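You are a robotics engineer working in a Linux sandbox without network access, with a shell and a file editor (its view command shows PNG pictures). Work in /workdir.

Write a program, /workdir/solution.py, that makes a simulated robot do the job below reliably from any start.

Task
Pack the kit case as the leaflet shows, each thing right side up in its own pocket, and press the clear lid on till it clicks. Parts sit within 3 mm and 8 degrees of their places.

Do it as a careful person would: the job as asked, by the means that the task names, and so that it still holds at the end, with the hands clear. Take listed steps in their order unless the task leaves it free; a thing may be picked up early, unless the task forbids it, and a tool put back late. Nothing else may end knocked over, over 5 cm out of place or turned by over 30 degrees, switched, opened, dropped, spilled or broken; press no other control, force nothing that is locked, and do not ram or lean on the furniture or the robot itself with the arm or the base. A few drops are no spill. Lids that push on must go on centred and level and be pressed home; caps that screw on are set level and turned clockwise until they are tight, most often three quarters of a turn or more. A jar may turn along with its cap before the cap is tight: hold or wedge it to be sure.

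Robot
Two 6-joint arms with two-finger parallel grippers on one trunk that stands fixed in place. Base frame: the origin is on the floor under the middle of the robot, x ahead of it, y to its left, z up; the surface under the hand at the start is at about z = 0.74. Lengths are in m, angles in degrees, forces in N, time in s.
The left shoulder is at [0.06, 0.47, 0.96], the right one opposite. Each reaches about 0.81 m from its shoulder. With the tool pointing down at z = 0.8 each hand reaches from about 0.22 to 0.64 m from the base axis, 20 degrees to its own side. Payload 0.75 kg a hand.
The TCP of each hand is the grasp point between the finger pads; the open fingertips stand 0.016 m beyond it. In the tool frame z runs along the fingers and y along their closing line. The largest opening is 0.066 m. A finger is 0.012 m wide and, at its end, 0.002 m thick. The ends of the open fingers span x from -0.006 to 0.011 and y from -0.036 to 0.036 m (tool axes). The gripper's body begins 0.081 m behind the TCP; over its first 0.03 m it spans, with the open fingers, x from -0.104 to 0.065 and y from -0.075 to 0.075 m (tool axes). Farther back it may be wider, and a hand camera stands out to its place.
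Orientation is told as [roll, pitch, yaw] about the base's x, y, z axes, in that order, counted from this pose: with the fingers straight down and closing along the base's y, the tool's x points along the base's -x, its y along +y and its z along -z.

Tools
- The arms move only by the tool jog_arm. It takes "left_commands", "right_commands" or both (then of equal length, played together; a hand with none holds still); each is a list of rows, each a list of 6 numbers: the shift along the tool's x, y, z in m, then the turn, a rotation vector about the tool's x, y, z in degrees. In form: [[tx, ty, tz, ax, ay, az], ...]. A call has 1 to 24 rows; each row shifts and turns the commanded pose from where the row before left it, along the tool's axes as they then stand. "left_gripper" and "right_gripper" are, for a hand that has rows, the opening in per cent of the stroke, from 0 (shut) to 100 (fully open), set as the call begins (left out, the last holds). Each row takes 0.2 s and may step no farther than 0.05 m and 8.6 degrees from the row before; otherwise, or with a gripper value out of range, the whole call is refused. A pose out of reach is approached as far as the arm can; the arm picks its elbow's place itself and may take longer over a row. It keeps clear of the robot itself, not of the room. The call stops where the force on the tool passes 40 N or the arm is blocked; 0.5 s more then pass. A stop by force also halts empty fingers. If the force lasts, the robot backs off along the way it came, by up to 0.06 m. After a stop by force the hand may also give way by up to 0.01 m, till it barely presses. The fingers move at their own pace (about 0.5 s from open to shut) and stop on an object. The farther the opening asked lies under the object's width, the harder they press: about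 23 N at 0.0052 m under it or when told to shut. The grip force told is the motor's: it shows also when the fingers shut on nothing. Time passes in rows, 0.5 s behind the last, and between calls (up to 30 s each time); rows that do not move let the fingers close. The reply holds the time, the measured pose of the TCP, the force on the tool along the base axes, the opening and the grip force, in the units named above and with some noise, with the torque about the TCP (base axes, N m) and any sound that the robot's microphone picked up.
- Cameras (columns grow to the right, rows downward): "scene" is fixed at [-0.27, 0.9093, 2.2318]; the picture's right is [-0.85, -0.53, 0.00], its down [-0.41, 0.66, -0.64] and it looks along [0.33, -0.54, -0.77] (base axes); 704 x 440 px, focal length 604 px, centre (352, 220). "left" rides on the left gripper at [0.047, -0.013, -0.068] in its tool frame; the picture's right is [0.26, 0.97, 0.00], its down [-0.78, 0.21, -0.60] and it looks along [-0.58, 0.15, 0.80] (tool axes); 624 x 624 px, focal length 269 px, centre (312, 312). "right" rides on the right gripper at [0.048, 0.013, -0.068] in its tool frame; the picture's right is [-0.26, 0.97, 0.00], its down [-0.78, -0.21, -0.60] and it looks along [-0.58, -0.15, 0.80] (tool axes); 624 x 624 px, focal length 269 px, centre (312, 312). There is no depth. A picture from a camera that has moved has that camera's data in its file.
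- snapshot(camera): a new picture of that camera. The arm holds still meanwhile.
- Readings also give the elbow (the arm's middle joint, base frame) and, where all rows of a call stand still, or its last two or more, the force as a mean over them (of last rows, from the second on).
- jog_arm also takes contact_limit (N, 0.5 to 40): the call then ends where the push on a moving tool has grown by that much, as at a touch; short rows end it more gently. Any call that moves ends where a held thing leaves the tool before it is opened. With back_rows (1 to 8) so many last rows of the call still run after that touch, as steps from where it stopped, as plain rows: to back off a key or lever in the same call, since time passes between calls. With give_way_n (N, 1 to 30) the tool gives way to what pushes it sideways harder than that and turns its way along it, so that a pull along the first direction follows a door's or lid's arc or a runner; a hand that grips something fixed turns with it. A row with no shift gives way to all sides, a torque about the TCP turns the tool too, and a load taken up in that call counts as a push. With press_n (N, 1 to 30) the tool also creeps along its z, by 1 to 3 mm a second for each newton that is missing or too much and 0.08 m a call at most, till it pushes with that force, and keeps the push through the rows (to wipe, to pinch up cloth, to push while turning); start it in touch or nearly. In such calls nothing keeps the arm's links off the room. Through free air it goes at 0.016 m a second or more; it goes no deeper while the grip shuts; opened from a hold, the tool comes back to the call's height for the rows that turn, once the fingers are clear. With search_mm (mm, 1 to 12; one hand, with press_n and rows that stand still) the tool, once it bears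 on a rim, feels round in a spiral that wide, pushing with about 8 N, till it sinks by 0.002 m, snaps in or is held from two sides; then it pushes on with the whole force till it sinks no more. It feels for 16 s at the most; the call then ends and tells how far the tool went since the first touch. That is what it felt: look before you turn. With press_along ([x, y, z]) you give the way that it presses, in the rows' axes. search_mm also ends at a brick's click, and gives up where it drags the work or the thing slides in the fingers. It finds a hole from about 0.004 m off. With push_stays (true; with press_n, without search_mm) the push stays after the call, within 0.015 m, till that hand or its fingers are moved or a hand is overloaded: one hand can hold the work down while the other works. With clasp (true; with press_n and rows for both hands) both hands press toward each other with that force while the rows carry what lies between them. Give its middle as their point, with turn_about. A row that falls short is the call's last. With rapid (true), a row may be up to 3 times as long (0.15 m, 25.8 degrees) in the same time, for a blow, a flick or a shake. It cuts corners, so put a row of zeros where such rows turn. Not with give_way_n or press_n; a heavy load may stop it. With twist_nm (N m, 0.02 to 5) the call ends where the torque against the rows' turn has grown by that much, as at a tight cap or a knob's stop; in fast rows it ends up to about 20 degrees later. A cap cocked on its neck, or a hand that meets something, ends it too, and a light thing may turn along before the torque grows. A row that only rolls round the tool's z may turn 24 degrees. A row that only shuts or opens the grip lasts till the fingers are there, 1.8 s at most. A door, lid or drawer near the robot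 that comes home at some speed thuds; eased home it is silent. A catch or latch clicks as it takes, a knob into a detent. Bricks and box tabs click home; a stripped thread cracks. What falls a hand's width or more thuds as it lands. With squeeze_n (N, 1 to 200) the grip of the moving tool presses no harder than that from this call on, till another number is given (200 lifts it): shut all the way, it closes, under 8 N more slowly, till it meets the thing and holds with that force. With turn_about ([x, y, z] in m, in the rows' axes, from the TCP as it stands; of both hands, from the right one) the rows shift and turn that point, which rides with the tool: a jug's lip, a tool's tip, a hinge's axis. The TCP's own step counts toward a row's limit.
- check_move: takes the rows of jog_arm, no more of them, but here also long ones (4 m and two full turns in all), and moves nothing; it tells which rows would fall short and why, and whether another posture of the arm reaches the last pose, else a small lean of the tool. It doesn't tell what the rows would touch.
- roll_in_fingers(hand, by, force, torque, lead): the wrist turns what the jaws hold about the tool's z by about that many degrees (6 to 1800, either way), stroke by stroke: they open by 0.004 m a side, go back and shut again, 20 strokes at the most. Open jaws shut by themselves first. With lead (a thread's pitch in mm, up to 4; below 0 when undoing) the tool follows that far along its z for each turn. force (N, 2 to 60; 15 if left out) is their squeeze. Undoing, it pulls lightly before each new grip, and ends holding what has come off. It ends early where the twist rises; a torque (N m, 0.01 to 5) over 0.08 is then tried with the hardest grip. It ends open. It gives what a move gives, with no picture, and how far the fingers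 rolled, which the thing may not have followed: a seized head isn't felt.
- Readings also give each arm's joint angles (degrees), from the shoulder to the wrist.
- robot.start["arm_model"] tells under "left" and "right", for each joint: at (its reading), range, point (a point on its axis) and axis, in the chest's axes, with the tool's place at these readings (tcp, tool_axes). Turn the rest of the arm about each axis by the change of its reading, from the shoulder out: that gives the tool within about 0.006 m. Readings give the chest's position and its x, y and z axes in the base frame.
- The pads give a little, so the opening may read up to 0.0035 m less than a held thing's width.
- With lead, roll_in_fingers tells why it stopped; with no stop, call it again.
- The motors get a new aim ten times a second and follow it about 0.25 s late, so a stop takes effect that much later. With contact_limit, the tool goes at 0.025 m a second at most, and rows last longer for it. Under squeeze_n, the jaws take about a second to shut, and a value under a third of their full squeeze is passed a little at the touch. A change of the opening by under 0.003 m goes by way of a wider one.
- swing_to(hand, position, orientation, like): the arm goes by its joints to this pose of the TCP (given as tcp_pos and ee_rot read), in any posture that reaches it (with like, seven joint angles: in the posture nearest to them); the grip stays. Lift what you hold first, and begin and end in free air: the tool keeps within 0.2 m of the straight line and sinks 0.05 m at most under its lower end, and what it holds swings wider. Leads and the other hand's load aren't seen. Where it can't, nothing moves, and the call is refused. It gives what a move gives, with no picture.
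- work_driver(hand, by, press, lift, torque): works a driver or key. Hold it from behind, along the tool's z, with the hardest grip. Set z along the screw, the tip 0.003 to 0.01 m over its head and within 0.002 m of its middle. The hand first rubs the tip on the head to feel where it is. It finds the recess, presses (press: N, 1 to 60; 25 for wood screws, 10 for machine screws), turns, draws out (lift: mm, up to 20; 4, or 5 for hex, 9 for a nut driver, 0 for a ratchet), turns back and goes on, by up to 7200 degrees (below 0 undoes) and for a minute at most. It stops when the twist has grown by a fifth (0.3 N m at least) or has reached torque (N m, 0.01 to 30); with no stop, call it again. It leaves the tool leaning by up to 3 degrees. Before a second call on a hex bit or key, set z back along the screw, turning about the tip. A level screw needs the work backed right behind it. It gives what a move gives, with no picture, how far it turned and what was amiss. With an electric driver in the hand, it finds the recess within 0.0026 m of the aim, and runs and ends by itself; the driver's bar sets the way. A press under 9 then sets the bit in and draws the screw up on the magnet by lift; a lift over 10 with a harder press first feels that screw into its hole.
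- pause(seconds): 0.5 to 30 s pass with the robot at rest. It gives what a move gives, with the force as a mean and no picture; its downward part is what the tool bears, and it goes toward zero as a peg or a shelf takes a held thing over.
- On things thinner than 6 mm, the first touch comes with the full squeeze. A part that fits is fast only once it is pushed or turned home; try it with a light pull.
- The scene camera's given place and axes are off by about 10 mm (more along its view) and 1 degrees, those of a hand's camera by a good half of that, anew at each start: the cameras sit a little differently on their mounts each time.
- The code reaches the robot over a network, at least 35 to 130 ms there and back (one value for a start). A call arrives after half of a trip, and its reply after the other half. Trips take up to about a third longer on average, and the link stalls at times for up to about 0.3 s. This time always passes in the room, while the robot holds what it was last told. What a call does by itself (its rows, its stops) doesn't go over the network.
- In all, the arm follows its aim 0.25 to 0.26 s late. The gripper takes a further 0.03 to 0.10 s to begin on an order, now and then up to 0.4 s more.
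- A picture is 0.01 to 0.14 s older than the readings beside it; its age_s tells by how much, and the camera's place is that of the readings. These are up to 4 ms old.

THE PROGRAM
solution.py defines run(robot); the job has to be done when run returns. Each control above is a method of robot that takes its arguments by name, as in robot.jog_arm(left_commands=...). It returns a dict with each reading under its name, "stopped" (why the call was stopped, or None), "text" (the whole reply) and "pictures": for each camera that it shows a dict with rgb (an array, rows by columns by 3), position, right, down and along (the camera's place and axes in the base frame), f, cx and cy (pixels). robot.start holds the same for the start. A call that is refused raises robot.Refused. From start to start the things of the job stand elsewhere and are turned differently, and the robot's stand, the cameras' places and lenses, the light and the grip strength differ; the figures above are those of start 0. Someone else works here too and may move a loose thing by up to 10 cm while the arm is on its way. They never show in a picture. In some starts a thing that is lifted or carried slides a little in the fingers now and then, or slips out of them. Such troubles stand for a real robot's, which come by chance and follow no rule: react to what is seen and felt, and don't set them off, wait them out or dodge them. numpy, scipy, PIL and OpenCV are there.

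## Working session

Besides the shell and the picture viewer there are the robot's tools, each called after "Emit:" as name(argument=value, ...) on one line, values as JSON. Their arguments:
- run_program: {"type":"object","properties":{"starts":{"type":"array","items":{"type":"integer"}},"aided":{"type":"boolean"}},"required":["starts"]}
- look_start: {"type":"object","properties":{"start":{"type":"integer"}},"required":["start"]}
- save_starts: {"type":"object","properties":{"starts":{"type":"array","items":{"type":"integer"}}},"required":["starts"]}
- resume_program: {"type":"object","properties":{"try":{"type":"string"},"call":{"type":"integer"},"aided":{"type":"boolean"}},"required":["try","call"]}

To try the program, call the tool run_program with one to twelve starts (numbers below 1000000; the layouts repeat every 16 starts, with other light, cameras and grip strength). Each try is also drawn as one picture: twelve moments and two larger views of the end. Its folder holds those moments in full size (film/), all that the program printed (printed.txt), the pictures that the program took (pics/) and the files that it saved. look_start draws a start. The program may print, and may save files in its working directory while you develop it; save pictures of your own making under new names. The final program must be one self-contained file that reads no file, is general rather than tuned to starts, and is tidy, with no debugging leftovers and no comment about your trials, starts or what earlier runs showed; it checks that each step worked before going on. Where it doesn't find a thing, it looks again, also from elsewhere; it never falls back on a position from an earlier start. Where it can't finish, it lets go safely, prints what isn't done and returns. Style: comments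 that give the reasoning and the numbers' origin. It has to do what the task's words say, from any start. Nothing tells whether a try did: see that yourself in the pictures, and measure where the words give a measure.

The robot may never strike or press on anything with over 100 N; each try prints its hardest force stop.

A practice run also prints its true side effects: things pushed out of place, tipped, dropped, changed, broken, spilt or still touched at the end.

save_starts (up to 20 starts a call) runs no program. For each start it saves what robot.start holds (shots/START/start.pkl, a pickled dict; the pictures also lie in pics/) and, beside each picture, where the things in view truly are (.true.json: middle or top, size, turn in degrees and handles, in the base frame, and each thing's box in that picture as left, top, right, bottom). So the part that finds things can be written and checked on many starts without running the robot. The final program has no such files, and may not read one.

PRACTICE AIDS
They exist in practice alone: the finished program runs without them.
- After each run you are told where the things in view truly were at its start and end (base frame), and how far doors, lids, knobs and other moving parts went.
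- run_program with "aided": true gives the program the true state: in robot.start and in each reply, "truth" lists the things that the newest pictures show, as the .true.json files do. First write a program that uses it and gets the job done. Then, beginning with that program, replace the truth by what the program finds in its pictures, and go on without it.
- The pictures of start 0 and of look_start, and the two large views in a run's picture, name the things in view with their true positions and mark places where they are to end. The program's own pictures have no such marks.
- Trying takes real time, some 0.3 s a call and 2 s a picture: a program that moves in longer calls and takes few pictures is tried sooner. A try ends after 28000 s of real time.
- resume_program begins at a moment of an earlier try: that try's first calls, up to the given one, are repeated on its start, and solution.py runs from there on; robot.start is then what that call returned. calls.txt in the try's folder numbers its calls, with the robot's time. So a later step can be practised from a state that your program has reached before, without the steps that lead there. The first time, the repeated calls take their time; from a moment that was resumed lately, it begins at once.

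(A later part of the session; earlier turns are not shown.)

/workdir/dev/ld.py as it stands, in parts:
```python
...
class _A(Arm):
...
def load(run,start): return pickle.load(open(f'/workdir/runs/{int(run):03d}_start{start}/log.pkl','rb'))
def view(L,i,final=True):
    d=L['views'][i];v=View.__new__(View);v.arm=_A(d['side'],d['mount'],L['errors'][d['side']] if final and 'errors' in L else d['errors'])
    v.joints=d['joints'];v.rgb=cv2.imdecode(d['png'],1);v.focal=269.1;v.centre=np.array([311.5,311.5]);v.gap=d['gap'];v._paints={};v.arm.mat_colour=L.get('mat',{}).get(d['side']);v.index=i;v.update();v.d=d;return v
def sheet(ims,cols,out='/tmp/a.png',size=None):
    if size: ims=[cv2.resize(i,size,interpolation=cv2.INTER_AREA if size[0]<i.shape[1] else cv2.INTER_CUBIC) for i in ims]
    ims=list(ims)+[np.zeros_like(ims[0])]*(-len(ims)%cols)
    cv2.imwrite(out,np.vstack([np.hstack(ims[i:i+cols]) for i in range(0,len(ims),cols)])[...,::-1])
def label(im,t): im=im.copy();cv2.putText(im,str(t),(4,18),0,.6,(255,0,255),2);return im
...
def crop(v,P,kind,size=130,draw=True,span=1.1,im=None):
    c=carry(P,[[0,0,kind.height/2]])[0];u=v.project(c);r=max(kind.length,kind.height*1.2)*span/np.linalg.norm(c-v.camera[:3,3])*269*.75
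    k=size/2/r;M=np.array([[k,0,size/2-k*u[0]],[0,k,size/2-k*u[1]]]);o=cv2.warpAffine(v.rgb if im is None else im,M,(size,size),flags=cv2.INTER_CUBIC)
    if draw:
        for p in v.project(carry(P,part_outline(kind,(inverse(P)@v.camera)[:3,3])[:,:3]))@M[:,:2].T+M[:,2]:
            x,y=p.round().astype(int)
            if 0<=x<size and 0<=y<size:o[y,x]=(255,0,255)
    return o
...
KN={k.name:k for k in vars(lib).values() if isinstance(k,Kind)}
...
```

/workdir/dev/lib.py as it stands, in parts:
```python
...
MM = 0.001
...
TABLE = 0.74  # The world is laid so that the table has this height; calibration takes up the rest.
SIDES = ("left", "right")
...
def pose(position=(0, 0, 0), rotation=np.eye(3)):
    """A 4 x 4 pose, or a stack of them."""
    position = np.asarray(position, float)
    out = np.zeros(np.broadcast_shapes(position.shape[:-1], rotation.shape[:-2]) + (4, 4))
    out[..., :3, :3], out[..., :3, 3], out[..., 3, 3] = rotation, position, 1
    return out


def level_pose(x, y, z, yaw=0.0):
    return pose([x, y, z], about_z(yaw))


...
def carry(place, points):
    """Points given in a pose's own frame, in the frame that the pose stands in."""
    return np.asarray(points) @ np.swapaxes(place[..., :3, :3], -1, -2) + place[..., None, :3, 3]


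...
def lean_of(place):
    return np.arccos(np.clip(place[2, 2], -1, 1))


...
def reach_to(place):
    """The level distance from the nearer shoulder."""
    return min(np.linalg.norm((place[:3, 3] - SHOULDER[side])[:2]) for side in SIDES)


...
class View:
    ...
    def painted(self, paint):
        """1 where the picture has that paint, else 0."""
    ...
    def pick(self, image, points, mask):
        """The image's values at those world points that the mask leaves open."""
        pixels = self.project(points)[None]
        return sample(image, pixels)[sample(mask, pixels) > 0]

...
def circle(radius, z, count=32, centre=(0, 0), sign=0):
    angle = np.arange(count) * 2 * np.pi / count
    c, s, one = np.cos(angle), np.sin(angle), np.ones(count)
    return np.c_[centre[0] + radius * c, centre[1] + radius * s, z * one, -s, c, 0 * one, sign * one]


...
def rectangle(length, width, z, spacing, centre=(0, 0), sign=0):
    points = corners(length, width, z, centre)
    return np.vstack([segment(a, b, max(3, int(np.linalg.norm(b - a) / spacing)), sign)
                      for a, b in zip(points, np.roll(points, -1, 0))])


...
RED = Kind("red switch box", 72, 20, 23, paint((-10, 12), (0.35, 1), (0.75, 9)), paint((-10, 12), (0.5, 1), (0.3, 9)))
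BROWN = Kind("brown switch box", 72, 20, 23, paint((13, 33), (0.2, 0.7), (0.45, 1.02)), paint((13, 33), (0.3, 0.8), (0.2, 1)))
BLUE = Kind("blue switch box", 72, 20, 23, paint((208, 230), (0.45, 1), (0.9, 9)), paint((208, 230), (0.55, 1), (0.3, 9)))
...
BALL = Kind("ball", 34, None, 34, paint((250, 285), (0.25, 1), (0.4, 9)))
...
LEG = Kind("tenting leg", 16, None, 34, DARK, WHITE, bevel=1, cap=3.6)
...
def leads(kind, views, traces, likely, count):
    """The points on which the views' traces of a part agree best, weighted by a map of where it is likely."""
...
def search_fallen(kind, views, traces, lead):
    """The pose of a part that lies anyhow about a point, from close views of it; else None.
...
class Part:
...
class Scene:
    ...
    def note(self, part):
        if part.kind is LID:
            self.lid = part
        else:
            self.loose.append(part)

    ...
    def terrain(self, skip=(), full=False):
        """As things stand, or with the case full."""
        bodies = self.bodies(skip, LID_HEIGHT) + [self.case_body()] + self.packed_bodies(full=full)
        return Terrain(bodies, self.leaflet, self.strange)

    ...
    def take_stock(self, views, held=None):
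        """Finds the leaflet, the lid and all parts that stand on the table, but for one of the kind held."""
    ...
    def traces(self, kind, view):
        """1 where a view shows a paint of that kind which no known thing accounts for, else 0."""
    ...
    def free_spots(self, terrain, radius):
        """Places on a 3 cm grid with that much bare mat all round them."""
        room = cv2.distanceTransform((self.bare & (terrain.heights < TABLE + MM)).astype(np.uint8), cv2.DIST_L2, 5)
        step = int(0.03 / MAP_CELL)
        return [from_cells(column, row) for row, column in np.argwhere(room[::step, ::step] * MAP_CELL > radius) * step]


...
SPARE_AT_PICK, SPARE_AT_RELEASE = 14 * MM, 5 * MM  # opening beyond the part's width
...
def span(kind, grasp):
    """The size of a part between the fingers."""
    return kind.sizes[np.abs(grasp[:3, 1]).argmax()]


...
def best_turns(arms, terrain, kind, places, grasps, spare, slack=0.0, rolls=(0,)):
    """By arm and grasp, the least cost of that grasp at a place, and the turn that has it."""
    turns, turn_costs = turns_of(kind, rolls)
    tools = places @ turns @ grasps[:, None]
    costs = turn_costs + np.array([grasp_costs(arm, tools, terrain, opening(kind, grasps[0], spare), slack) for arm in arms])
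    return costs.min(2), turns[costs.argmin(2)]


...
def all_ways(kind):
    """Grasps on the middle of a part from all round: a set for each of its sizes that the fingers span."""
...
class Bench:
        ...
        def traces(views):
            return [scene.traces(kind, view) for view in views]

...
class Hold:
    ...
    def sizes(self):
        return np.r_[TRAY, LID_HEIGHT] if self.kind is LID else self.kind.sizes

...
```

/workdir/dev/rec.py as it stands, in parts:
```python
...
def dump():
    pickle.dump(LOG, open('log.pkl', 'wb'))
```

```bash
cd /workdir; cat dev/rec.py dev/cfg.py dev/e13.py dev/e8.py dev/ld.py dev/ed.py dev/t44.py dev/t36.py dev/sum.py; cat dev/t20.py
```

```text
# ---- development only: keeps every view and reply
import pickle, time, sys, traceback
LOG = {'views': [], 'moves': [], 'notes': []}
_look = look
def look(arm, *a, **k):
    v = _look(arm, *a, **k)
    LOG['views'].append(dict(tag=sys._getframe(1).f_code.co_name, side=arm.side, joints=v.joints, gap=v.gap, errors=arm.errors.copy(),
        mount=arm.read_mount, png=cv2.imencode('.png', v.rgb)[1], time=arm.reply['time'], state=STATE()))
    v.index = len(LOG['views']) - 1
    return v
STATE = lambda: None
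_follow = Arm.follow
def follow(self, path, *a, **k):
    q0 = self.joints; b = self.bias.copy()
    r = True
    try: _follow(self, path, *a, **k)
    except Trouble: note('STOP', self.reply['stopped'], self.reply['text'][:300]); raise
    LOG['moves'].append(dict(side=self.side, q0=q0, want=path[-1], got=self.joints, n=len(path), bias=b, time=self.reply['time'], ok=r,
        force=self.reply[self.side + '_force'], gap=self.gap, by=sys._getframe(2).f_code.co_name))
Arm.follow = follow
_notes = open('notes.txt', 'w')
def note(*a):
    print(*['[' + ' '.join('%.1f' % v for v in x.ravel()) + ']' if isinstance(x, np.ndarray) else '%.2f' % x if isinstance(x, (float, np.floating)) else x for x in a], file=_notes, flush=True)
def dump():
    pickle.dump(LOG, open('log.pkl', 'wb'))
SEED, CHANCE = 0, {'any': 0.35, 'lid': 0, 'ball': 0.1}

# ---- development only: drops parts on purpose
DROP = dict(p=0.3, done=set(), rng=None, kinds=None)
_travel = Bench.travel
def travel(self, arm, goal):
    hold = arm.hold
    if DROP['rng'] is None: DROP['rng'] = np.random.default_rng(int(arm.robot.start['left_tcp_pos'][2] * 1e4) + SEED)
    rng = DROP['rng']; step = sum(k.filled for k in self.scene.case.pockets)
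    if hold and sys._getframe(1).f_code.co_name == 'bring' and step not in DROP['done'] and hold.kind is self.scene.next_kind:
        DROP['done'].add(step)
        if rng.random() < CHANCE.get(hold.kind.name, CHANCE['any']):
            path = route(arm, goal, self.scene.terrain(), moving_points(arm)); z = arm.true_pose(np.array(path))[:, 2, 3]
            ok = np.flatnonzero(z > min(z.max() - 0.015, z[0] + 0.03))
            arm.follow(path[:rng.choice(ok) + 1])
            terrain = self.scene.terrain()
            for _ in range(50 * (hold.kind not in (LID, BALL, TIN, SEAT))):
                a = rng.uniform(0, 6.3); mid = middle_of(hold.kind, hold.place) + [0, 0, .008]
                tool = hold.tool_at(round_middle(hold.kind, mid, turn(np.r_[np.cos(a), np.sin(a), 0] * rng.uniform(20, 55) * DEG) @ hold.place[:3, :3]))
                if leeway(arm.side, arm.joints_for(tool)) > 3 * DEG and terrain.headroom(carry(tool, moving_points(arm))) > 0.003 and np.abs(arm.joints_for(tool) - arm.joints).max() < 1.3:
                    arm.go(tool); break
            note('DROP', hold.kind.name, middle_of(hold.kind, hold.place) / MM, lean_of(hold.place) / DEG)
            arm.set_gap(hold.span + 0.004); arm.set_gap(0)
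            raise Trouble('dropped on purpose')
    _travel(self, arm, goal)
Bench.travel = travel

def run(robot):
    global STATE
    snap, last = robot.snapshot, {}
    class R:
        def __getattr__(s, k): return getattr(robot, k)
        def snapshot(s, **k): r = snap(**k); last['truth'] = r.get('truth'); return r
    try:
        p = Packer(R()); sc = p.scene
        def STATE():
            f = sys._getframe(2); d = dict(case=sc.case.place, filled=[k.filled for k in sc.case.pockets], loose=[(k.kind.name, k.place) for k in sc.loose], lid=sc.lid and sc.lid.place, truth=last.get('truth'))
            L = f.f_locals
            if p.hold: d['hold'] = (p.hold.kind.name, p.hold.grip)
            if 'part' in L: d['part'] = (L['part'].kind.name, L['part'].place)
            if 'mouth' in L: d['mouth'] = L['mouth']
            LOG['errors'] = {s: a.errors for s, a in p.arms.items()}; LOG['mat'] = {s: a.mat_colour for s, a in p.arms.items()}; LOG['leaflet'] = sc.leaflet
            if not sc.loose and not any(d['filled']): LOG['case'] = sc.case.place
            return d
        LOG['truth'] = robot.start.get('truth')
        p.pack(); p.rest(); note('DONE', p.arms['left'].reply['time'], p.arms['right'].reply['time'])
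    except Exception as e: note(traceback.format_exc()); print('exception', e)
    dump()
import sys;sys.path.insert(0,'/workdir/dev')
from lib import *
import lib;lib.note=lambda *a:None
def wrapped(a,p=2*np.pi): return (a+p/2)%p-p/2
import lib,pickle,glob,time
np.set_printoptions(precision=2,suppress=True,linewidth=200)
class _A(Arm):
    def __init__(s,side,mount,errors): s.side,s.read_mount,s.errors=side,mount,errors
def load(run,start): return pickle.load(open(f'/workdir/runs/{int(run):03d}_start{start}/log.pkl','rb'))
def view(L,i,final=True):
    d=L['views'][i];v=View.__new__(View);v.arm=_A(d['side'],d['mount'],L['errors'][d['side']] if final and 'errors' in L else d['errors'])
    v.joints=d['joints'];v.rgb=cv2.imdecode(d['png'],1);v.focal=269.1;v.centre=np.array([311.5,311.5]);v.gap=d['gap'];v._paints={};v.arm.mat_colour=L.get('mat',{}).get(d['side']);v.index=i;v.update();v.d=d;return v
def sheet(ims,cols,out='/tmp/a.png',size=None):
    if size: ims=[cv2.resize(i,size,interpolation=cv2.INTER_AREA if size[0]<i.shape[1] else cv2.INTER_CUBIC) for i in ims]
    ims=list(ims)+[np.zeros_like(ims[0])]*(-len(ims)%cols)
    cv2.imwrite(out,np.vstack([np.hstack(ims[i:i+cols]) for i in range(0,len(ims),cols)])[...,::-1])
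def label(im,t): im=im.copy();cv2.putText(im,str(t),(4,18),0,.6,(255,0,255),2);return im
def masked(v,m=None):
    im=v.rgb.copy();c,_=cv2.findContours(v.open if m is None else m,cv2.RETR_LIST,cv2.CHAIN_APPROX_NONE);cv2.drawContours(im,c,-1,(0,255,0),1);return im
def old(run,tags,L):
    out=[]
    for l in pickle.load(open(f'/workdir/runs/{run:03d}_start0/log.pkl','rb')):
        if l['tag'] in tags:
            m=[d['mount'] for d in L['views'] if d['side']==l['h']][0]
            out.append(View(_A(l['h'],m,L['errors'][l['h']]),l['pic'],l['rd'][l['h']+'_finger_gap']))
    return out
KINDS={'red switch box':RED,'brown switch box':BROWN,'blue switch box':BLUE,'white controller pack':PACK,'purple ball':BALL,'black ball seat':SEAT,'cable tin':TIN,'tenting leg':LEG,'brass knob':KNOB,'screw vial':VIAL,'lube pot':LUBE}
import json
def truth(s,L=None):
    T=[]
    for k in (s%16,(s-116)%16+116):
      for f in sorted(glob.glob(f'/workdir/shots/{k}/pics/*.true.json')):
        d=json.load(open(f));T+=(d if isinstance(d,list) else d.get('things',d))
    if L: T+=L['truth'] or []
    if L and 'scene' in L: T+=L['scene'].get('truth') or []
    U=[]
    for t in T:
        if not any(u['name']==t['name'] and np.abs(np.subtract(u['centre'],t['centre'])).max()<.006 for u in U):U.append(t)
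    return U
def true_parts(s,L):
    T=truth(s,L);c=[t for t in T if t['name']=='kit case'][0]
    W=L['case']@inverse(level_pose(*c['centre'][:2],FOAM_TOP,c['yaw']*DEG))
    return [(KINDS[t['name']],W@level_pose(*t['centre'][:2],TABLE,t['yaw']*DEG+(np.pi/2 if 'pack' in t['name'] else 0))) for t in T if t['name'] in KINDS]
def crop(v,P,kind,size=130,draw=True,span=1.1,im=None):
    c=carry(P,[[0,0,kind.height/2]])[0];u=v.project(c);r=max(kind.length,kind.height*1.2)*span/np.linalg.norm(c-v.camera[:3,3])*269*.75
    k=size/2/r;M=np.array([[k,0,size/2-k*u[0]],[0,k,size/2-k*u[1]]]);o=cv2.warpAffine(v.rgb if im is None else im,M,(size,size),flags=cv2.INTER_CUBIC)
    if draw:
        for p in v.project(carry(P,part_outline(kind,(inverse(P)@v.camera)[:3,3])[:,:3]))@M[:,:2].T+M[:,2]:
            x,y=p.round().astype(int)
            if 0<=x<size and 0<=y<size:o[y,x]=(255,0,255)
    return o
def visible(v,P,kind,far=.3):
    X=carry(P,body_points(kind));return sample(v.open,v.project(X)[None]).all() and np.linalg.norm(P[:2,3]-v.camera[:2,3])<far
KN={k.name:k for k in vars(lib).values() if isinstance(k,Kind)}
def subject(v):
    st=v.d['state']
    if 'hold' in st: return KN[st['hold'][0]],v.tool@st['hold'][1]
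    if 'part' in st: return KN[st['part'][0]],st['part'][1]
import os;os.chdir('/workdir/dev/src')
def sub(f,a,b,n=1):
    s=open(f).read(); assert s.count(a)>=1,(f,a); assert n!=1 or s.count(a)==1,(f,a,s.count(a)); open(f,'w').write(s.replace(a,b))
def between(f,a,b,new):
    s=open(f).read(); i=s.index(a); j=s.index(b,i) if b else len(s); open(f,'w').write(s[:i]+new+s[j:])
from ld import *
lib.note=lambda *a:print(*[np.round(x,2) if isinstance(x,(np.ndarray,float)) else x for x in a])
for s in (54,60):
    L=load(22,s);V=[view(L,i) for i in range(125,139)];st=L['views'][125]['state']
    arms=[[v.arm for v in V if v.arm.side==side][0] for side in SIDES]
    sc=Scene();sc.case.place=st['case']
    for p,f in zip(sc.case.pockets,st['filled']):p.tried=f
    sc.take_stock(V);t=time.time()
    tr=[sc.traces(KNOB,v) for v in V];t1=time.time();ld=leads(KNOB,V,tr,sc.ground,4);print(ld,t1-t,time.time()-t1)
    near,_=steep_views(V,V,ld[0]);t=time.time()
    P=search_fallen(KNOB,near,[sc.traces(KNOB,v) for v in near],ld[0]);print(P,time.time()-t)
    part=Part(KNOB,P);sc.note(part);t=time.time();m=plan_move(arms,sc,part);print(m.cost,m.arm.side,(P@m.take@m.grasp),m.spot,time.time()-t)
from ld import *
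L=load(sys.argv[1],sys.argv[2]); idx=[int(a) for a in sys.argv[3].split(',')] if len(sys.argv)>3 else None
print([(i,d['tag'],d['side'][0]) for i,d in enumerate(L['views']) if d['tag'] in('survey','calibrate')])
if idx: sheet([label(view(L,i).rgb,i) for i in idx],int(sys.argv[4]) if len(sys.argv)>4 else 3,size=(int(sys.argv[5]),)*2 if len(sys.argv)>5 else (480,480))
import sys,glob,re
for f in sorted(glob.glob(f'/workdir/runs/{int(sys.argv[1]):03d}_start*/notes.txt')):
    T=open(f).read().split('\n');s=re.findall(r'start(\d+)',f)[0]
    att=' '.join('%s%s'%tuple(l.split()[-3:-1]) for l in T if 'ATTEMPT' in l).replace('0-1','.')
    chk=[float(l.split()[3]) for l in T if l.startswith('   check')]
    print(s,'L%d'%(int(s)%16),'DONE' if any(l.startswith('DONE') for l in T) else 'FAILED','att',att,'| chk %.2f'%min(chk+[9]),'slid',sum('SLID' in l for l in T),'relay',sum('relay' in l for l in T),'press',[l.split()[1] for l in T if l.startswith('   press')])
    for i,l in enumerate(T):
        if re.search(r'TROUBLE|STOP|ANCHOR|Error|pocket |stock \[\(',l): print('     ',i+1,l.strip()[:170])
from ld import *
def show(run,s,idx,size=300,span=1.3):
    L=load(run,s);out=[]
    for i in idx:
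        v=view(L,i);k,P=subject(v)
        im=v.rgb.copy()
        out.append(label(crop(v,P,k,size,span=span),f'{s}:{i}'))
    return out
if __name__=='__main__':
    a=sys.argv[1:];ims=[]
    for t in a[1:]:
        s,r=t.split(':');ims+=show(a[0],int(s),[int(x) for x in r.split(',')])
    sheet(ims,5)
```

```bash
cd /workdir; grep -n -B4 "not as it was" runs/026_start60/notes.txt | cut -c1-200 | head -60; grep -nE "DROP|fallen|righting|TROUBLE|stock|tilt" runs/026_start60/notes.txt | tail -n +61 | cut -c1-200 | head -70
```

```text
42-   case 52 235 0.89 [0.1 -0.1 0.4] [0.4 -0.2 0.0]
43-   check 52 84 0.93 0.86 [0.4 -0.6 0.2] [0.2 -0.3 -0.3]
44-blue switch box right tilt 5 lean 0 cost 0.83  [340.3 -423.2] t 211.40
45-   sight 53 0 0.00 0.00 [0.0 0.0 0.0] [0.0 0.0 0.0]
46:TROUBLE the blue switch box is not as it was
--
136-   check 148 48 0.90 0.68 [-1.2 0.2 0.7] [-0.0 -0.0 -0.0]
137-controller pack right tilt 5 lean 0 cost 1.14  [285.8 -245.8] t 601.90
138-   sight 149 104 0.94 0.30 [-0.2 0.0 0.4] [-0.0 -0.0 0.2]
139-   sight 150 189 0.88 0.28 [0.0 -0.0 -0.2] [-0.0 -0.0 -0.1]
140:TROUBLE the controller pack is not as it was
--
143-controller pack right tilt 5 lean 0 cost 1.14  [285.8 -246.0] t 668.30
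144-   sight 167 102 0.92 0.41 [-0.1 -0.0 0.5] [-0.0 -0.0 -0.1]
145-   sight 168 194 0.89 0.35 [-0.0 0.1 -0.2] [-0.0 -0.0 -0.2]
146-   sight 169 286 0.88 0.28 [-0.1 0.0 0.0] [-0.0 -0.0 0.0]
147:TROUBLE the controller pack is not as it was
--
176-   down [-1.9 0.2 -1.2] [0.2 -0.3 -0.1]
177-controller pack right tilt 5 lean 0 cost 1.05  [327.7 -510.4] t 901.40
178-   sight 217 92 0.83 0.36 [-0.2 -0.4 -0.0] [-0.0 0.0 -0.1]
179-   sight 218 185 0.83 0.28 [-0.0 0.1 -0.4] [-0.0 0.0 0.0]
180:TROUBLE the controller pack is not as it was
--
229-   down [0.5 -0.3 -2.5] [-0.0 -0.1 -0.1]
230-controller pack right tilt -5 lean 0 cost 1.80  [480.5 -780.2] t 1156.30
231-   sight 274 84 0.76 0.40 [0.3 -0.1 -2.6] [-0.0 0.0 -0.3]
232-   sight 275 178 0.80 0.14 [-0.4 0.1 -0.5] [-0.0 -0.0 0.1]
233:TROUBLE the controller pack is not as it was
--
236-   stock []
237-controller pack right tilt -5 lean 0 cost 1.81  [480.3 -780.9] t 1221.70
238-   sight 292 85 0.77 0.37 [0.7 -0.8 -2.5] [-0.0 0.0 0.2]
239-   sight 293 167 0.78 0.17 [-0.6 0.0 -0.6] [-0.0 -0.0 -0.3]
240:TROUBLE the controller pack is not as it was
--
242-   pocket controller pack False 0.00 0.00 0.33 0.56 [-0.7 0.7 -9.3]
243-   stock []
244-controller pack right tilt -5 lean 0 cost 1.81  [480.3 -780.6] t 1292.60
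245-   sight 310 82 0.74 0.23 [0.4 -0.5 -2.6] [-0.0 0.0 0.0]
246:TROUBLE the controller pack is not as it was
--
249-   pocket controller pack False 0.00 0.00 0.28 0.28 [-4.3 3.1 3.4]
250-   stock []
251-controller pack right tilt -5 lean 0 cost 1.80  [480.2 -778.9] t 1362.30
252-   sight 327 85 0.77 0.16 [-0.9 0.5 -2.8] [0.0 0.0 -0.3]
253:TROUBLE the controller pack is not as it was
--
255-   pocket controller pack False 0.00 0.00 0.30 0.34 [-2.5 1.5 -2.4]
256-   stock []
257-controller pack right tilt -5 lean 0 cost 1.80  [480.1 -779.8] t 1428.50
258-   sight 344 85 0.77 0.27 [-0.2 -0.1 -2.6] [-0.0 0.0 -0.1]
259:TROUBLE the controller pack is not as it was
--
300-   down [0.6 0.7 -0.3] [-0.1 0.0 0.1]
301-lube pot right tilt 0 lean 0 cost 0.14  [481.1 -568.9] t 1671.30
302-   sight 395 68 0.81 0.44 [-0.4 -0.1 -1.5] [-0.0 -0.0 -0.0]
303-   sight 396 124 0.74 0.21 [-0.1 0.2 -0.3] [0.0 -0.0 0.0]
304:TROUBLE the lube pot is not as it was
--
246:TROUBLE the controller pack is not as it was
250:   stock []
251:controller pack right tilt -5 lean 0 cost 1.80  [480.2 -778.9] t 1362.30
253:TROUBLE the controller pack is not as it was
256:   stock []
257:controller pack right tilt -5 lean 0 cost 1.80  [480.1 -779.8] t 1428.50
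259:TROUBLE the controller pack is not as it was
262:   stock []
263:controller pack right tilt 0 lean 0 cost 1.72  [480.2 -779.7] t 1501.00
282:lube pot right tilt -25 lean 0 cost 3.80  [359.3 125.4] t 1538.00
287:DROP lube pot [358.6 -151.9 829.2] 24.63
288:TROUBLE dropped on purpose
291:   stock [('lube pot', 1)]
292:   fallen lube pot [387, 388, 389, 390] [358.0 -148.0 790.0] [358.2 -148.3 784.8] lean 20.97 close 0.35 cover 1 top 0.62 merit 0.35
293:   righting 14.00 0.11 0.07 0.00 to lean 0.00 tilt -0.00 span 28.00
294:lube pot right tilt 21 lean 21 cost 0.18 relay [354.9 -152.1] t 1642.80
298:   righting 14.00 0.00 0.07 0.00 to lean 0.00 tilt 0.45 span 28.00
301:lube pot right tilt 0 lean 0 cost 0.14  [481.1 -568.9] t 1671.30
304:TROUBLE the lube pot is not as it was
307:   stock []
308:lube pot right tilt 0 lean 0 cost 0.14  [481.1 -569.0] t 1733.30
328:screw vial left tilt 10 lean 0 cost 4.30 relay [404.9 224.3] t 1768.50
336:screw vial right tilt 5 lean 0 cost 0.77  [269.0 -0.4] t 1789.40
338:TROUBLE the screw vial is not as it was
340:   stock []
341:screw vial right tilt 5 lean 0 cost 0.76  [269.4 0.3] t 1851.00
343:TROUBLE the screw vial is not as it was
345:   stock []
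346:screw vial right tilt 5 lean 0 cost 0.76  [269.2 0.1] t 1919.10
366:knob left tilt -25 lean 0 cost 3.20  [464.2 383.4] t 1955.60
385:knob right tilt -40 lean 0 cost 6.47 relay [607.8 -33.6] t 1986.90
393:knob right tilt 5 lean 0 cost 0.75  [269.4 -0.4] t 2018.60
413:tenting leg left tilt -5 lean 0 cost 0.38  [453.8 140.1] t 2048.20
418:DROP tenting leg [438.2 110.1 819.3] 42.78
419:TROUBLE dropped on purpose
422:   stock [('tenting leg', 1)]
423:   fallen tenting leg [502, 503, 504, 505] [406.0 98.0 750.0] [406.6 102.8 736.3] lean 16.92 close 0.20 cover 1 top 0.37 merit 0.18
424:   fallen tenting leg [506, 507, 508, 509] [196.0 -54.0 750.0] [189.5 -54.1 751.5] lean 111.55 close 0.20 cover 1 top None merit 0.17
425:   fallen tenting leg [510, 511, 512, 513] [190.0 300.0 798.0] [183.7 299.1 787.9] lean 85.78 close 0.16 cover 1 top 0.02 merit 0.12
426:   fallen tenting leg [514, 515, 516, 517] [180.0 128.0 798.0] [168.0 125.0 786.2] lean 73.16 close 0.18 cover 1 top None merit 0.15
427:tenting leg left tilt -5 lean 0 cost 0.39  [343.1 56.8] t 2215.20
445:tenting leg right tilt 0 lean 0 cost 1.95  [263.9 71.3] t 2240.80
464:tenting leg left tilt 20 lean 0 cost 4.44  [230.7 253.4] t 2275.50
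482:TROUBLE no tenting leg is in sight
484:   stock [('tenting leg', 1)]
485:   fallen tenting leg [555, 556, 557, 558] [196.0 304.0 750.0] [184.8 305.3 740.8] lean 100.01 close 0.19 cover 1 top None merit 0.17
486:   fallen tenting leg [559, 560, 561, 562] [182.0 300.0 798.0] [180.9 294.9 806.8] lean 89.70 close 0.21 cover 1 top None merit 0.18
488:TROUBLE the left arm did not get to its place
490:   stock []
491:tenting leg right tilt -5 lean 0 cost 1.34  [537.7 -755.1] t 2465.60
493:TROUBLE the tenting leg is not as it was
495:   stock [('tenting leg', 1)]
496:   fallen tenting leg [598, 599, 600, 601] [540.0 -658.0 790.0] [537.1 -662.3 778.5] lean 3.72 close 0.20 cover 1 top 0.49 merit 0.19
497:   fallen tenting leg [602, 603, 604, 605] [538.0 -810.0 790.0] [538.1 -807.4 782.9] lean 1.32 close 0.21 cover 1 top 0.22 merit 0.17
498:   fallen tenting leg [606, 607, 608, 609] [538.0 -806.0 750.0] [538.2 -807.2 757.0] lean 179.50 close 0.21 cover 1 top None merit 0.18
499:   fallen tenting leg [610, 611, 612, 613] [682.0 -762.0 750.0] [682.0 -766.8 739.5] lean 99.15 close 0.23 cover 1 top 0.44 merit 0.22
500:TROUBLE no tenting leg is in sight
502:   stock []
503:tenting leg right tilt -5 lean 0 cost 1.34  [537.9 -755.0] t 2678.80
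505:TROUBLE the tenting leg is not as it was
507:   stock [('tenting leg', 1)]
508:   fallen tenting leg [647, 648, 649, 650] [538.0 -810.0 782.0] [538.6 -807.6 782.1] lean 2.22 close 0.21 cover 1 top 0.33 merit 0.18
509:   fallen tenting leg [651, 652, 653, 654] [540.0 -660.0 790.0] [538.2 -671.6 790.5] lean 103.50 close 0.24 cover 1 top 0.28 merit 0.20
510:   fallen tenting leg [655, 656, 657, 658] [538.0 -760.0 766.0] [535.0 -758.0 768.4] lean 114.85 close 0.22 cover 1 top None merit 0.19
511:   fallen tenting leg [659, 660, 661, 662] [540.0 -808.0 750.0] [548.4 -807.4 748.2] lean 98.54 close 0.24 cover 1 top 0.30 merit 0.20
512:TROUBLE no tenting leg is in sight
514:   stock [('tenting leg', 1)]
515:   fallen tenting leg [679, 680, 681, 682] [536.0 -800.0 750.0] [537.8 -798.3 750.0] lean 82.96 close 0.20 cover 1 top -0.04 merit 0.14
516:   fallen tenting leg [683, 684, 685, 686] [538.0 -658.0 790.0] [537.1 -661.4 777.7] lean 3.89 close 0.18 cover 1 top 0.47 merit 0.17
517:   fallen tenting leg [687, 688, 689, 690] [538.0 -810.0 782.0] [537.9 -805.7 776.0] lean 176.77 close 0.17 cover 1 top None merit 0.15
```

```bash
cd /workdir/dev; cat > t45.py <<'E'
from ld import *
L=load(26,60)
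ims=[]
for i in (502,503,504,505):
    v=view(L,i);P=level_pose(.406,.098,.733);ims.append(label(crop(v,P,LEG,300,draw=False,span=2.2),i))
L=load(26,54)
for i in (90,91,92,93):
    v=view(L,i);P=level_pose(.408,-.165,.762);ims.append(label(crop(v,P,BLUE,300,draw=False,span=1.6),i))
sheet(ims,4)
E
python t45.py
```

```text
(no output)
```

View /tmp/a.png

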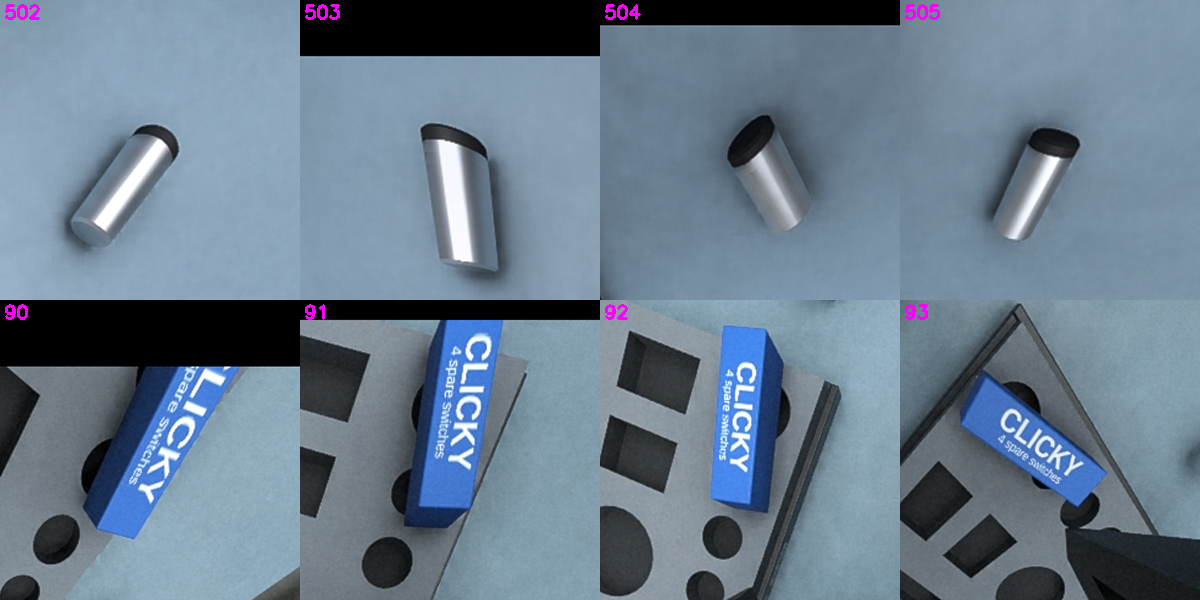

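```bash
cd /workdir/dev; cat >> ld.py <<'E'
def runs_of(L,tag):
    out=[];prev=None
    for i,d in enumerate(L['views']):
        if d['tag']==tag:
            if prev==i-1: out[-1].append(i)
            else: out.append([i])
            prev=i
    return out
def rebuild(L,idx):
    V=[view(L,i) for i in idx];st=L['views'][idx[-1]]['state']
    arms=[_A(side,[d['mount'] for d in L['views'] if d['side']==side][0],L['errors'][side]) for side in SIDES]
    sc=Scene();sc.case.place=st['case'];sc.leaflet=L.get('leaflet')
    for p,f in zip(sc.case.pockets,st['filled']):p.tried=f
    sc.take_stock(V);return sc,arms,V
def loud(): lib.note=lambda *a:print(*[np.round(x,2) if isinstance(x,(np.ndarray,float)) else x for x in a])
E
cat > t46.py <<'E'
from ld import *
loud()
for s,kind,near in ((49,RED,[57,58,59,60]),(61,BROWN,[86,87,88,89])):
    L=load(26,s);idx=[r for r in runs_of(L,'survey') if r[-1]<near[0]][-1]
    sc,arms,V=rebuild(L,idx)
    N=[view(L,i) for i in near];tr=[sc.traces(kind,v) for v in N]
    ld=leads(kind,V,[sc.traces(kind,v) for v in V],sc.ground,1)[0];t=time.time()
    P=search_fallen(kind,N,tr,ld);print(time.time()-t)
    part=Part(kind,P);sc.note(part);terrain=sc.terrain([part])
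    spots=sc.free_spots(terrain,kind.sizes.max()/2+25*MM);print(len(spots),[round(reach_to(pose([*p,TABLE])),2) for p in spots])
    for way in all_ways(kind):
        c,_=best_turns(arms,terrain,kind,P,way,SPARE_AT_PICK);print(span(kind,way[0]),np.round(c[1],1))
    pickle.dump((sc.case.place,P),open(f'/tmp/f{s}.pkl','wb'))
E
python t46.py
```

```text
   stock [('red switch box', 1)]
   fallen red switch box [57, 58, 59, 60] [ 308. -274.  758.] [ 325.42 -274.02  751.69] lean 178.67 close 0.79 cover 1 top None merit 0.67
2.1912922859191895
77 [np.float64(0.74), np.float64(0.77), np.float64(0.7), np.float64(0.73), np.float64(0.76), np.float64(0.7), np.float64(0.73), np.float64(0.76), np.float64(0.69), np.float64(0.72), np.float64(0.75), np.float64(0.66), np.float64(0.69), np.float64(0.72), np.float64(0.75), np.float64(0.42), np.float64(0.45), np.float64(0.48), np.float64(0.51), np.float64(0.54), np.float64(0.57), np.float64(0.6), np.float64(0.63), np.float64(0.72), np.float64(0.75), np.float64(0.42), np.float64(0.45), np.float64(0.33), np.float64(0.36), np.float64(0.34), np.float64(0.35), np.float64(0.25), np.float64(0.28), np.float64(0.24), np.float64(0.26), np.float64(0.29), np.float64(0.32), np.float64(0.35), np.float64(0.61), np.float64(0.28), np.float64(0.31), np.float64(0.34), np.float64(0.61), np.float64(0.64), np.float64(0.66), np.float64(0.69), np.float64(0.72), np.float64(0.75), np.float64(0.27), np.float64(0.3), np.float64(0.33), np.float64(0.36), np.float64(0.45), np.float64(0.57), np.float64(0.6), np.float64(0.63), np.float64(0.66), np.float64(0.69), np.float64(0.72), np.float64(0.75), np.float64(0.27), np.float64(0.3), np.float64(0.33), np.float64(0.36), np.float64(0.39), np.float64(0.42), np.float64(0.45), np.float64(0.48), np.float64(0.51), np.float64(0.54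), np.float64(0.57), np.float64(0.6), np.float64(0.63), np.float64(0.66), np.float64(0.69), np.float64(0.72), np.float64(0.75)]
0.02 [inf inf inf inf inf inf inf inf inf inf inf inf inf inf inf inf inf inf inf inf inf inf inf inf inf inf inf inf inf inf inf inf inf inf inf inf inf inf inf inf inf inf inf inf inf inf inf inf inf
 inf inf inf inf inf inf inf inf inf inf inf inf inf inf inf inf inf inf inf inf inf inf inf]
0.023 [inf inf inf inf inf inf inf inf inf inf inf inf inf inf inf inf inf inf inf inf inf inf inf inf inf inf inf inf inf inf inf inf inf inf inf inf inf inf inf inf inf inf inf inf inf inf inf inf inf
 inf inf inf inf inf inf inf inf inf inf inf inf inf inf inf inf inf inf inf inf inf inf inf]
   stock [('brown switch box', 1)]
   fallen brown switch box [86, 87, 88, 89] [ 412. -460.  750.] [ 415.1  -443.63  750.25] lean 90.14 close 0.73 cover 1 top -0.31 merit 0.51
2.2243800163269043
66 [np.float64(0.74), np.float64(0.53), np.float64(0.56), np.float64(0.59), np.float64(0.62), np.float64(0.65), np.float64(0.68), np.float64(0.71), np.float64(0.74), np.float64(0.77), np.float64(0.8), np.float64(0.76), np.float64(0.79), np.float64(0.76), np.float64(0.79), np.float64(0.75), np.float64(0.78), np.float64(0.75), np.float64(0.78), np.float64(0.75), np.float64(0.78), np.float64(0.75), np.float64(0.78), np.float64(0.75), np.float64(0.78), np.float64(0.75), np.float64(0.78), np.float64(0.29), np.float64(0.32), np.float64(0.76), np.float64(0.79), np.float64(0.3), np.float64(0.33), np.float64(0.36), np.float64(0.39), np.float64(0.7), np.float64(0.73), np.float64(0.76), np.float64(0.79), np.float64(0.82), np.float64(0.32), np.float64(0.57), np.float64(0.59), np.float64(0.62), np.float64(0.65), np.float64(0.68), np.float64(0.71), np.float64(0.74), np.float64(0.77), np.float64(0.8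), np.float64(0.83), np.float64(0.63), np.float64(0.66), np.float64(0.69), np.float64(0.72), np.float64(0.63), np.float64(0.59), np.float64(0.61), np.float64(0.52), np.float64(0.55), np.float64(0.58), np.float64(0.6), np.float64(0.51), np.float64(0.54), np.float64(0.57), np.float64(0.59)]
0.02 [inf inf inf inf inf inf inf inf inf inf inf inf inf inf inf inf inf inf inf inf inf inf inf inf inf inf inf inf inf inf inf inf inf inf inf inf inf inf inf inf inf inf inf inf inf inf inf inf inf
 inf inf inf inf inf inf inf inf inf inf inf inf inf inf inf inf inf inf inf inf inf inf inf]
0.023 [inf inf inf inf inf inf inf inf inf inf inf inf inf inf inf inf inf inf inf inf inf inf inf inf inf inf inf inf inf inf inf inf inf inf inf inf inf inf inf inf inf inf inf inf inf inf inf inf inf
 inf inf inf inf inf inf inf inf inf inf inf inf inf inf inf inf inf inf inf inf inf inf inf]
```

```bash
cd /workdir/dev; cat > t47.py <<'E'
from ld import *
def shares(kind,views,masks,place):
    top = kind.height * (0.5 if kind is BALL else 1)
    if kind.round: face, beyond = circle(kind.length * 0.36, top, 24), circle(kind.length / 2 + 5 * MM, top, 24)
    else: face, beyond = (rectangle(kind.length + grow, kind.width + grow, top, 3 * MM) for grow in (-4 * MM, 8 * MM))
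    tests = [(face, kind.top), (beyond, kind.top)]
    if kind.spot: tests.append((circle(kind.spot[1] * MM * 0.7, top, 12), kind.spot[0]))
    out=[]
    for points,colours in tests:
        seen=[x for v,m in zip(views,masks) for x in v.pick(v.painted(colours),carry(place,points[:,:3]),m)]
        out.append(np.mean(seen) if seen else np.nan)
    return out+[1]*(3-len(out))
from collections import defaultdict
R=defaultdict(list)
for run,ss in ((22,[49,50,51,52,53,54,55,56,57,58,60,61,62,63,48]),(26,[60])):
  for s in ss:
    try:L=load(run,s)
    except Exception: continue
    for r in runs_of(L,'take')+runs_of(L,'pick'):
        st=L['views'][r[-1]]['state']
        if 'part' not in st or len(r)<3 or lean_of(st['part'][1])>.1: continue
        k,P=KN[st['part'][0]],st['part'][1];V=[view(L,i) for i in r[:2]]
        R[k.name].append([shares(k,V[:n],[v.open for v in V],P) for n in (1,2)])
for k,a in R.items():
    a=np.array(a);print(k,len(a));print('  first',np.nanpercentile(a[:,0],[0,10,50],axis=0).T.round(2).tolist(),' both',np.nanpercentile(a[:,1],[0,10,50],axis=0).T.round(2).tolist())
E
python t47.py
```

```text
red switch box 15
  first [[0.95, 0.98, 1.0], [0.0, 0.0, 0.0], [1.0, 1.0, 1.0]]  both [[0.65, 0.68, 0.76], [0.0, 0.0, 0.0], [1.0, 1.0, 1.0]]
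brown switch box 12
  first [[0.71, 0.75, 1.0], [0.0, 0.0, 0.0], [1.0, 1.0, 1.0]]  both [[0.53, 0.54, 0.73], [0.0, 0.0, 0.0], [1.0, 1.0, 1.0]]
blue switch box 14
  first [[0.38, 0.45, 0.78], [0.0, 0.0, 0.0], [1.0, 1.0, 1.0]]  both [[0.21, 0.3, 0.55], [0.0, 0.0, 0.0], [1.0, 1.0, 1.0]]
cable tin 14
  first [[0.42, 0.46, 0.95], [0.0, 0.0, 0.0], [1.0, 1.0, 1.0]]  both [[0.52, 0.55, 0.94], [0.0, 0.0, 0.0], [1.0, 1.0, 1.0]]
ball seat 14
  first [[1.0, 1.0, 1.0], [0.0, 0.09, 0.25], [1.0, 1.0, 1.0]]  both [[1.0, 1.0, 1.0], [0.05, 0.19, 0.31], [1.0, 1.0, 1.0]]
ball 14
  first [[1.0, 1.0, 1.0], [0.0, 0.0, 0.0], [1.0, 1.0, 1.0]]  both [[0.81, 0.88, 0.96], [0.07, 0.1, 0.12], [1.0, 1.0, 1.0]]
controller pack 27
  first [[0.29, 0.37, 1.0], [0.0, 0.0, 0.0], [0.83, 0.96, 0.99]]  both [[0.14, 0.36, 0.58], [0.0, 0.0, 0.0], [0.45, 0.85, 0.96]]
lube pot 17
  first [[0.0, 0.26, 0.92], [0.0, 0.0, 0.0], [1.0, 1.0, 1.0]]  both [[0.0, 0.23, 0.54], [0.0, 0.0, 0.0], [1.0, 1.0, 1.0]]
screw vial 20
  first [[0.0, 0.0, 0.91], [0.0, 0.0, 0.0], [1.0, 1.0, 1.0]]  both [[0.0, 0.0, 0.45], [0.0, 0.0, 0.0], [1.0, 1.0, 1.0]]
knob 30
  first [[0.24, 0.68, 1.0], [0.0, 0.0, 0.0], [1.0, 1.0, 1.0]]  both [[0.12, 0.37, 0.78], [0.0, 0.0, 0.0], [1.0, 1.0, 1.0]]
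tenting leg 40
  first [[1.0, 1.0, 1.0], [0.0, 0.0, 0.0], [1.0, 1.0, 1.0]]  both [[0.98, 1.0, 1.0], [0.0, 0.03, 0.09], [1.0, 1.0, 1.0]]
lid 8
  first [[0.99, 1.0, 1.0], [0.0, 0.0, 0.0], [1.0, 1.0, 1.0]]  both [[0.99, 0.99, 1.0], [0.0, 0.0, 0.07], [1.0, 1.0, 1.0]]
```

```bash
cd /workdir/dev; cat > t45.py <<'E'
from ld import *
ims=[]
for s,idx in ((49,(57,58,59,60)),(61,(86,87,88,89))):
  L=load(26,s);P=pickle.load(open(f'/tmp/f{s}.pkl','rb'))[1]
  for i in idx:
    v=view(L,i);ims.append(label(crop(v,P,RED,300,span=2.2),i))
sheet(ims,4)
E
python t45.py; grep -n -B2 "not as it was" ../runs/026_start{49,60}/notes.txt | grep -A1 -E "(529|537)\.[0-9] " | cut -c1-200
```

```text
../runs/026_start49/notes.txt-31-red switch box right tilt 0 lean 0 cost 7.23 relay [529.7 -793.2] t 572.60
../runs/026_start49/notes.txt-32-   sight 137 52 0.47 0.04 [3.6 8.3 -0.3] [0.0 0.0 -4.3]
--
../runs/026_start60/notes.txt-491-tenting leg right tilt -5 lean 0 cost 1.34  [537.7 -755.1] t 2465.60
../runs/026_start60/notes.txt-492-   sight 581 27 0.35 0.21 [-3.4 -0.6 -0.0] [0.0 -0.0 -0.0]
--
../runs/026_start60/notes.txt-503-tenting leg right tilt -5 lean 0 cost 1.34  [537.9 -755.0] t 2678.80
../runs/026_start60/notes.txt-504-   sight 630 27 0.35 0.29 [0.2 -0.9 -1.6] [0.0 -0.0 0.0]
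```

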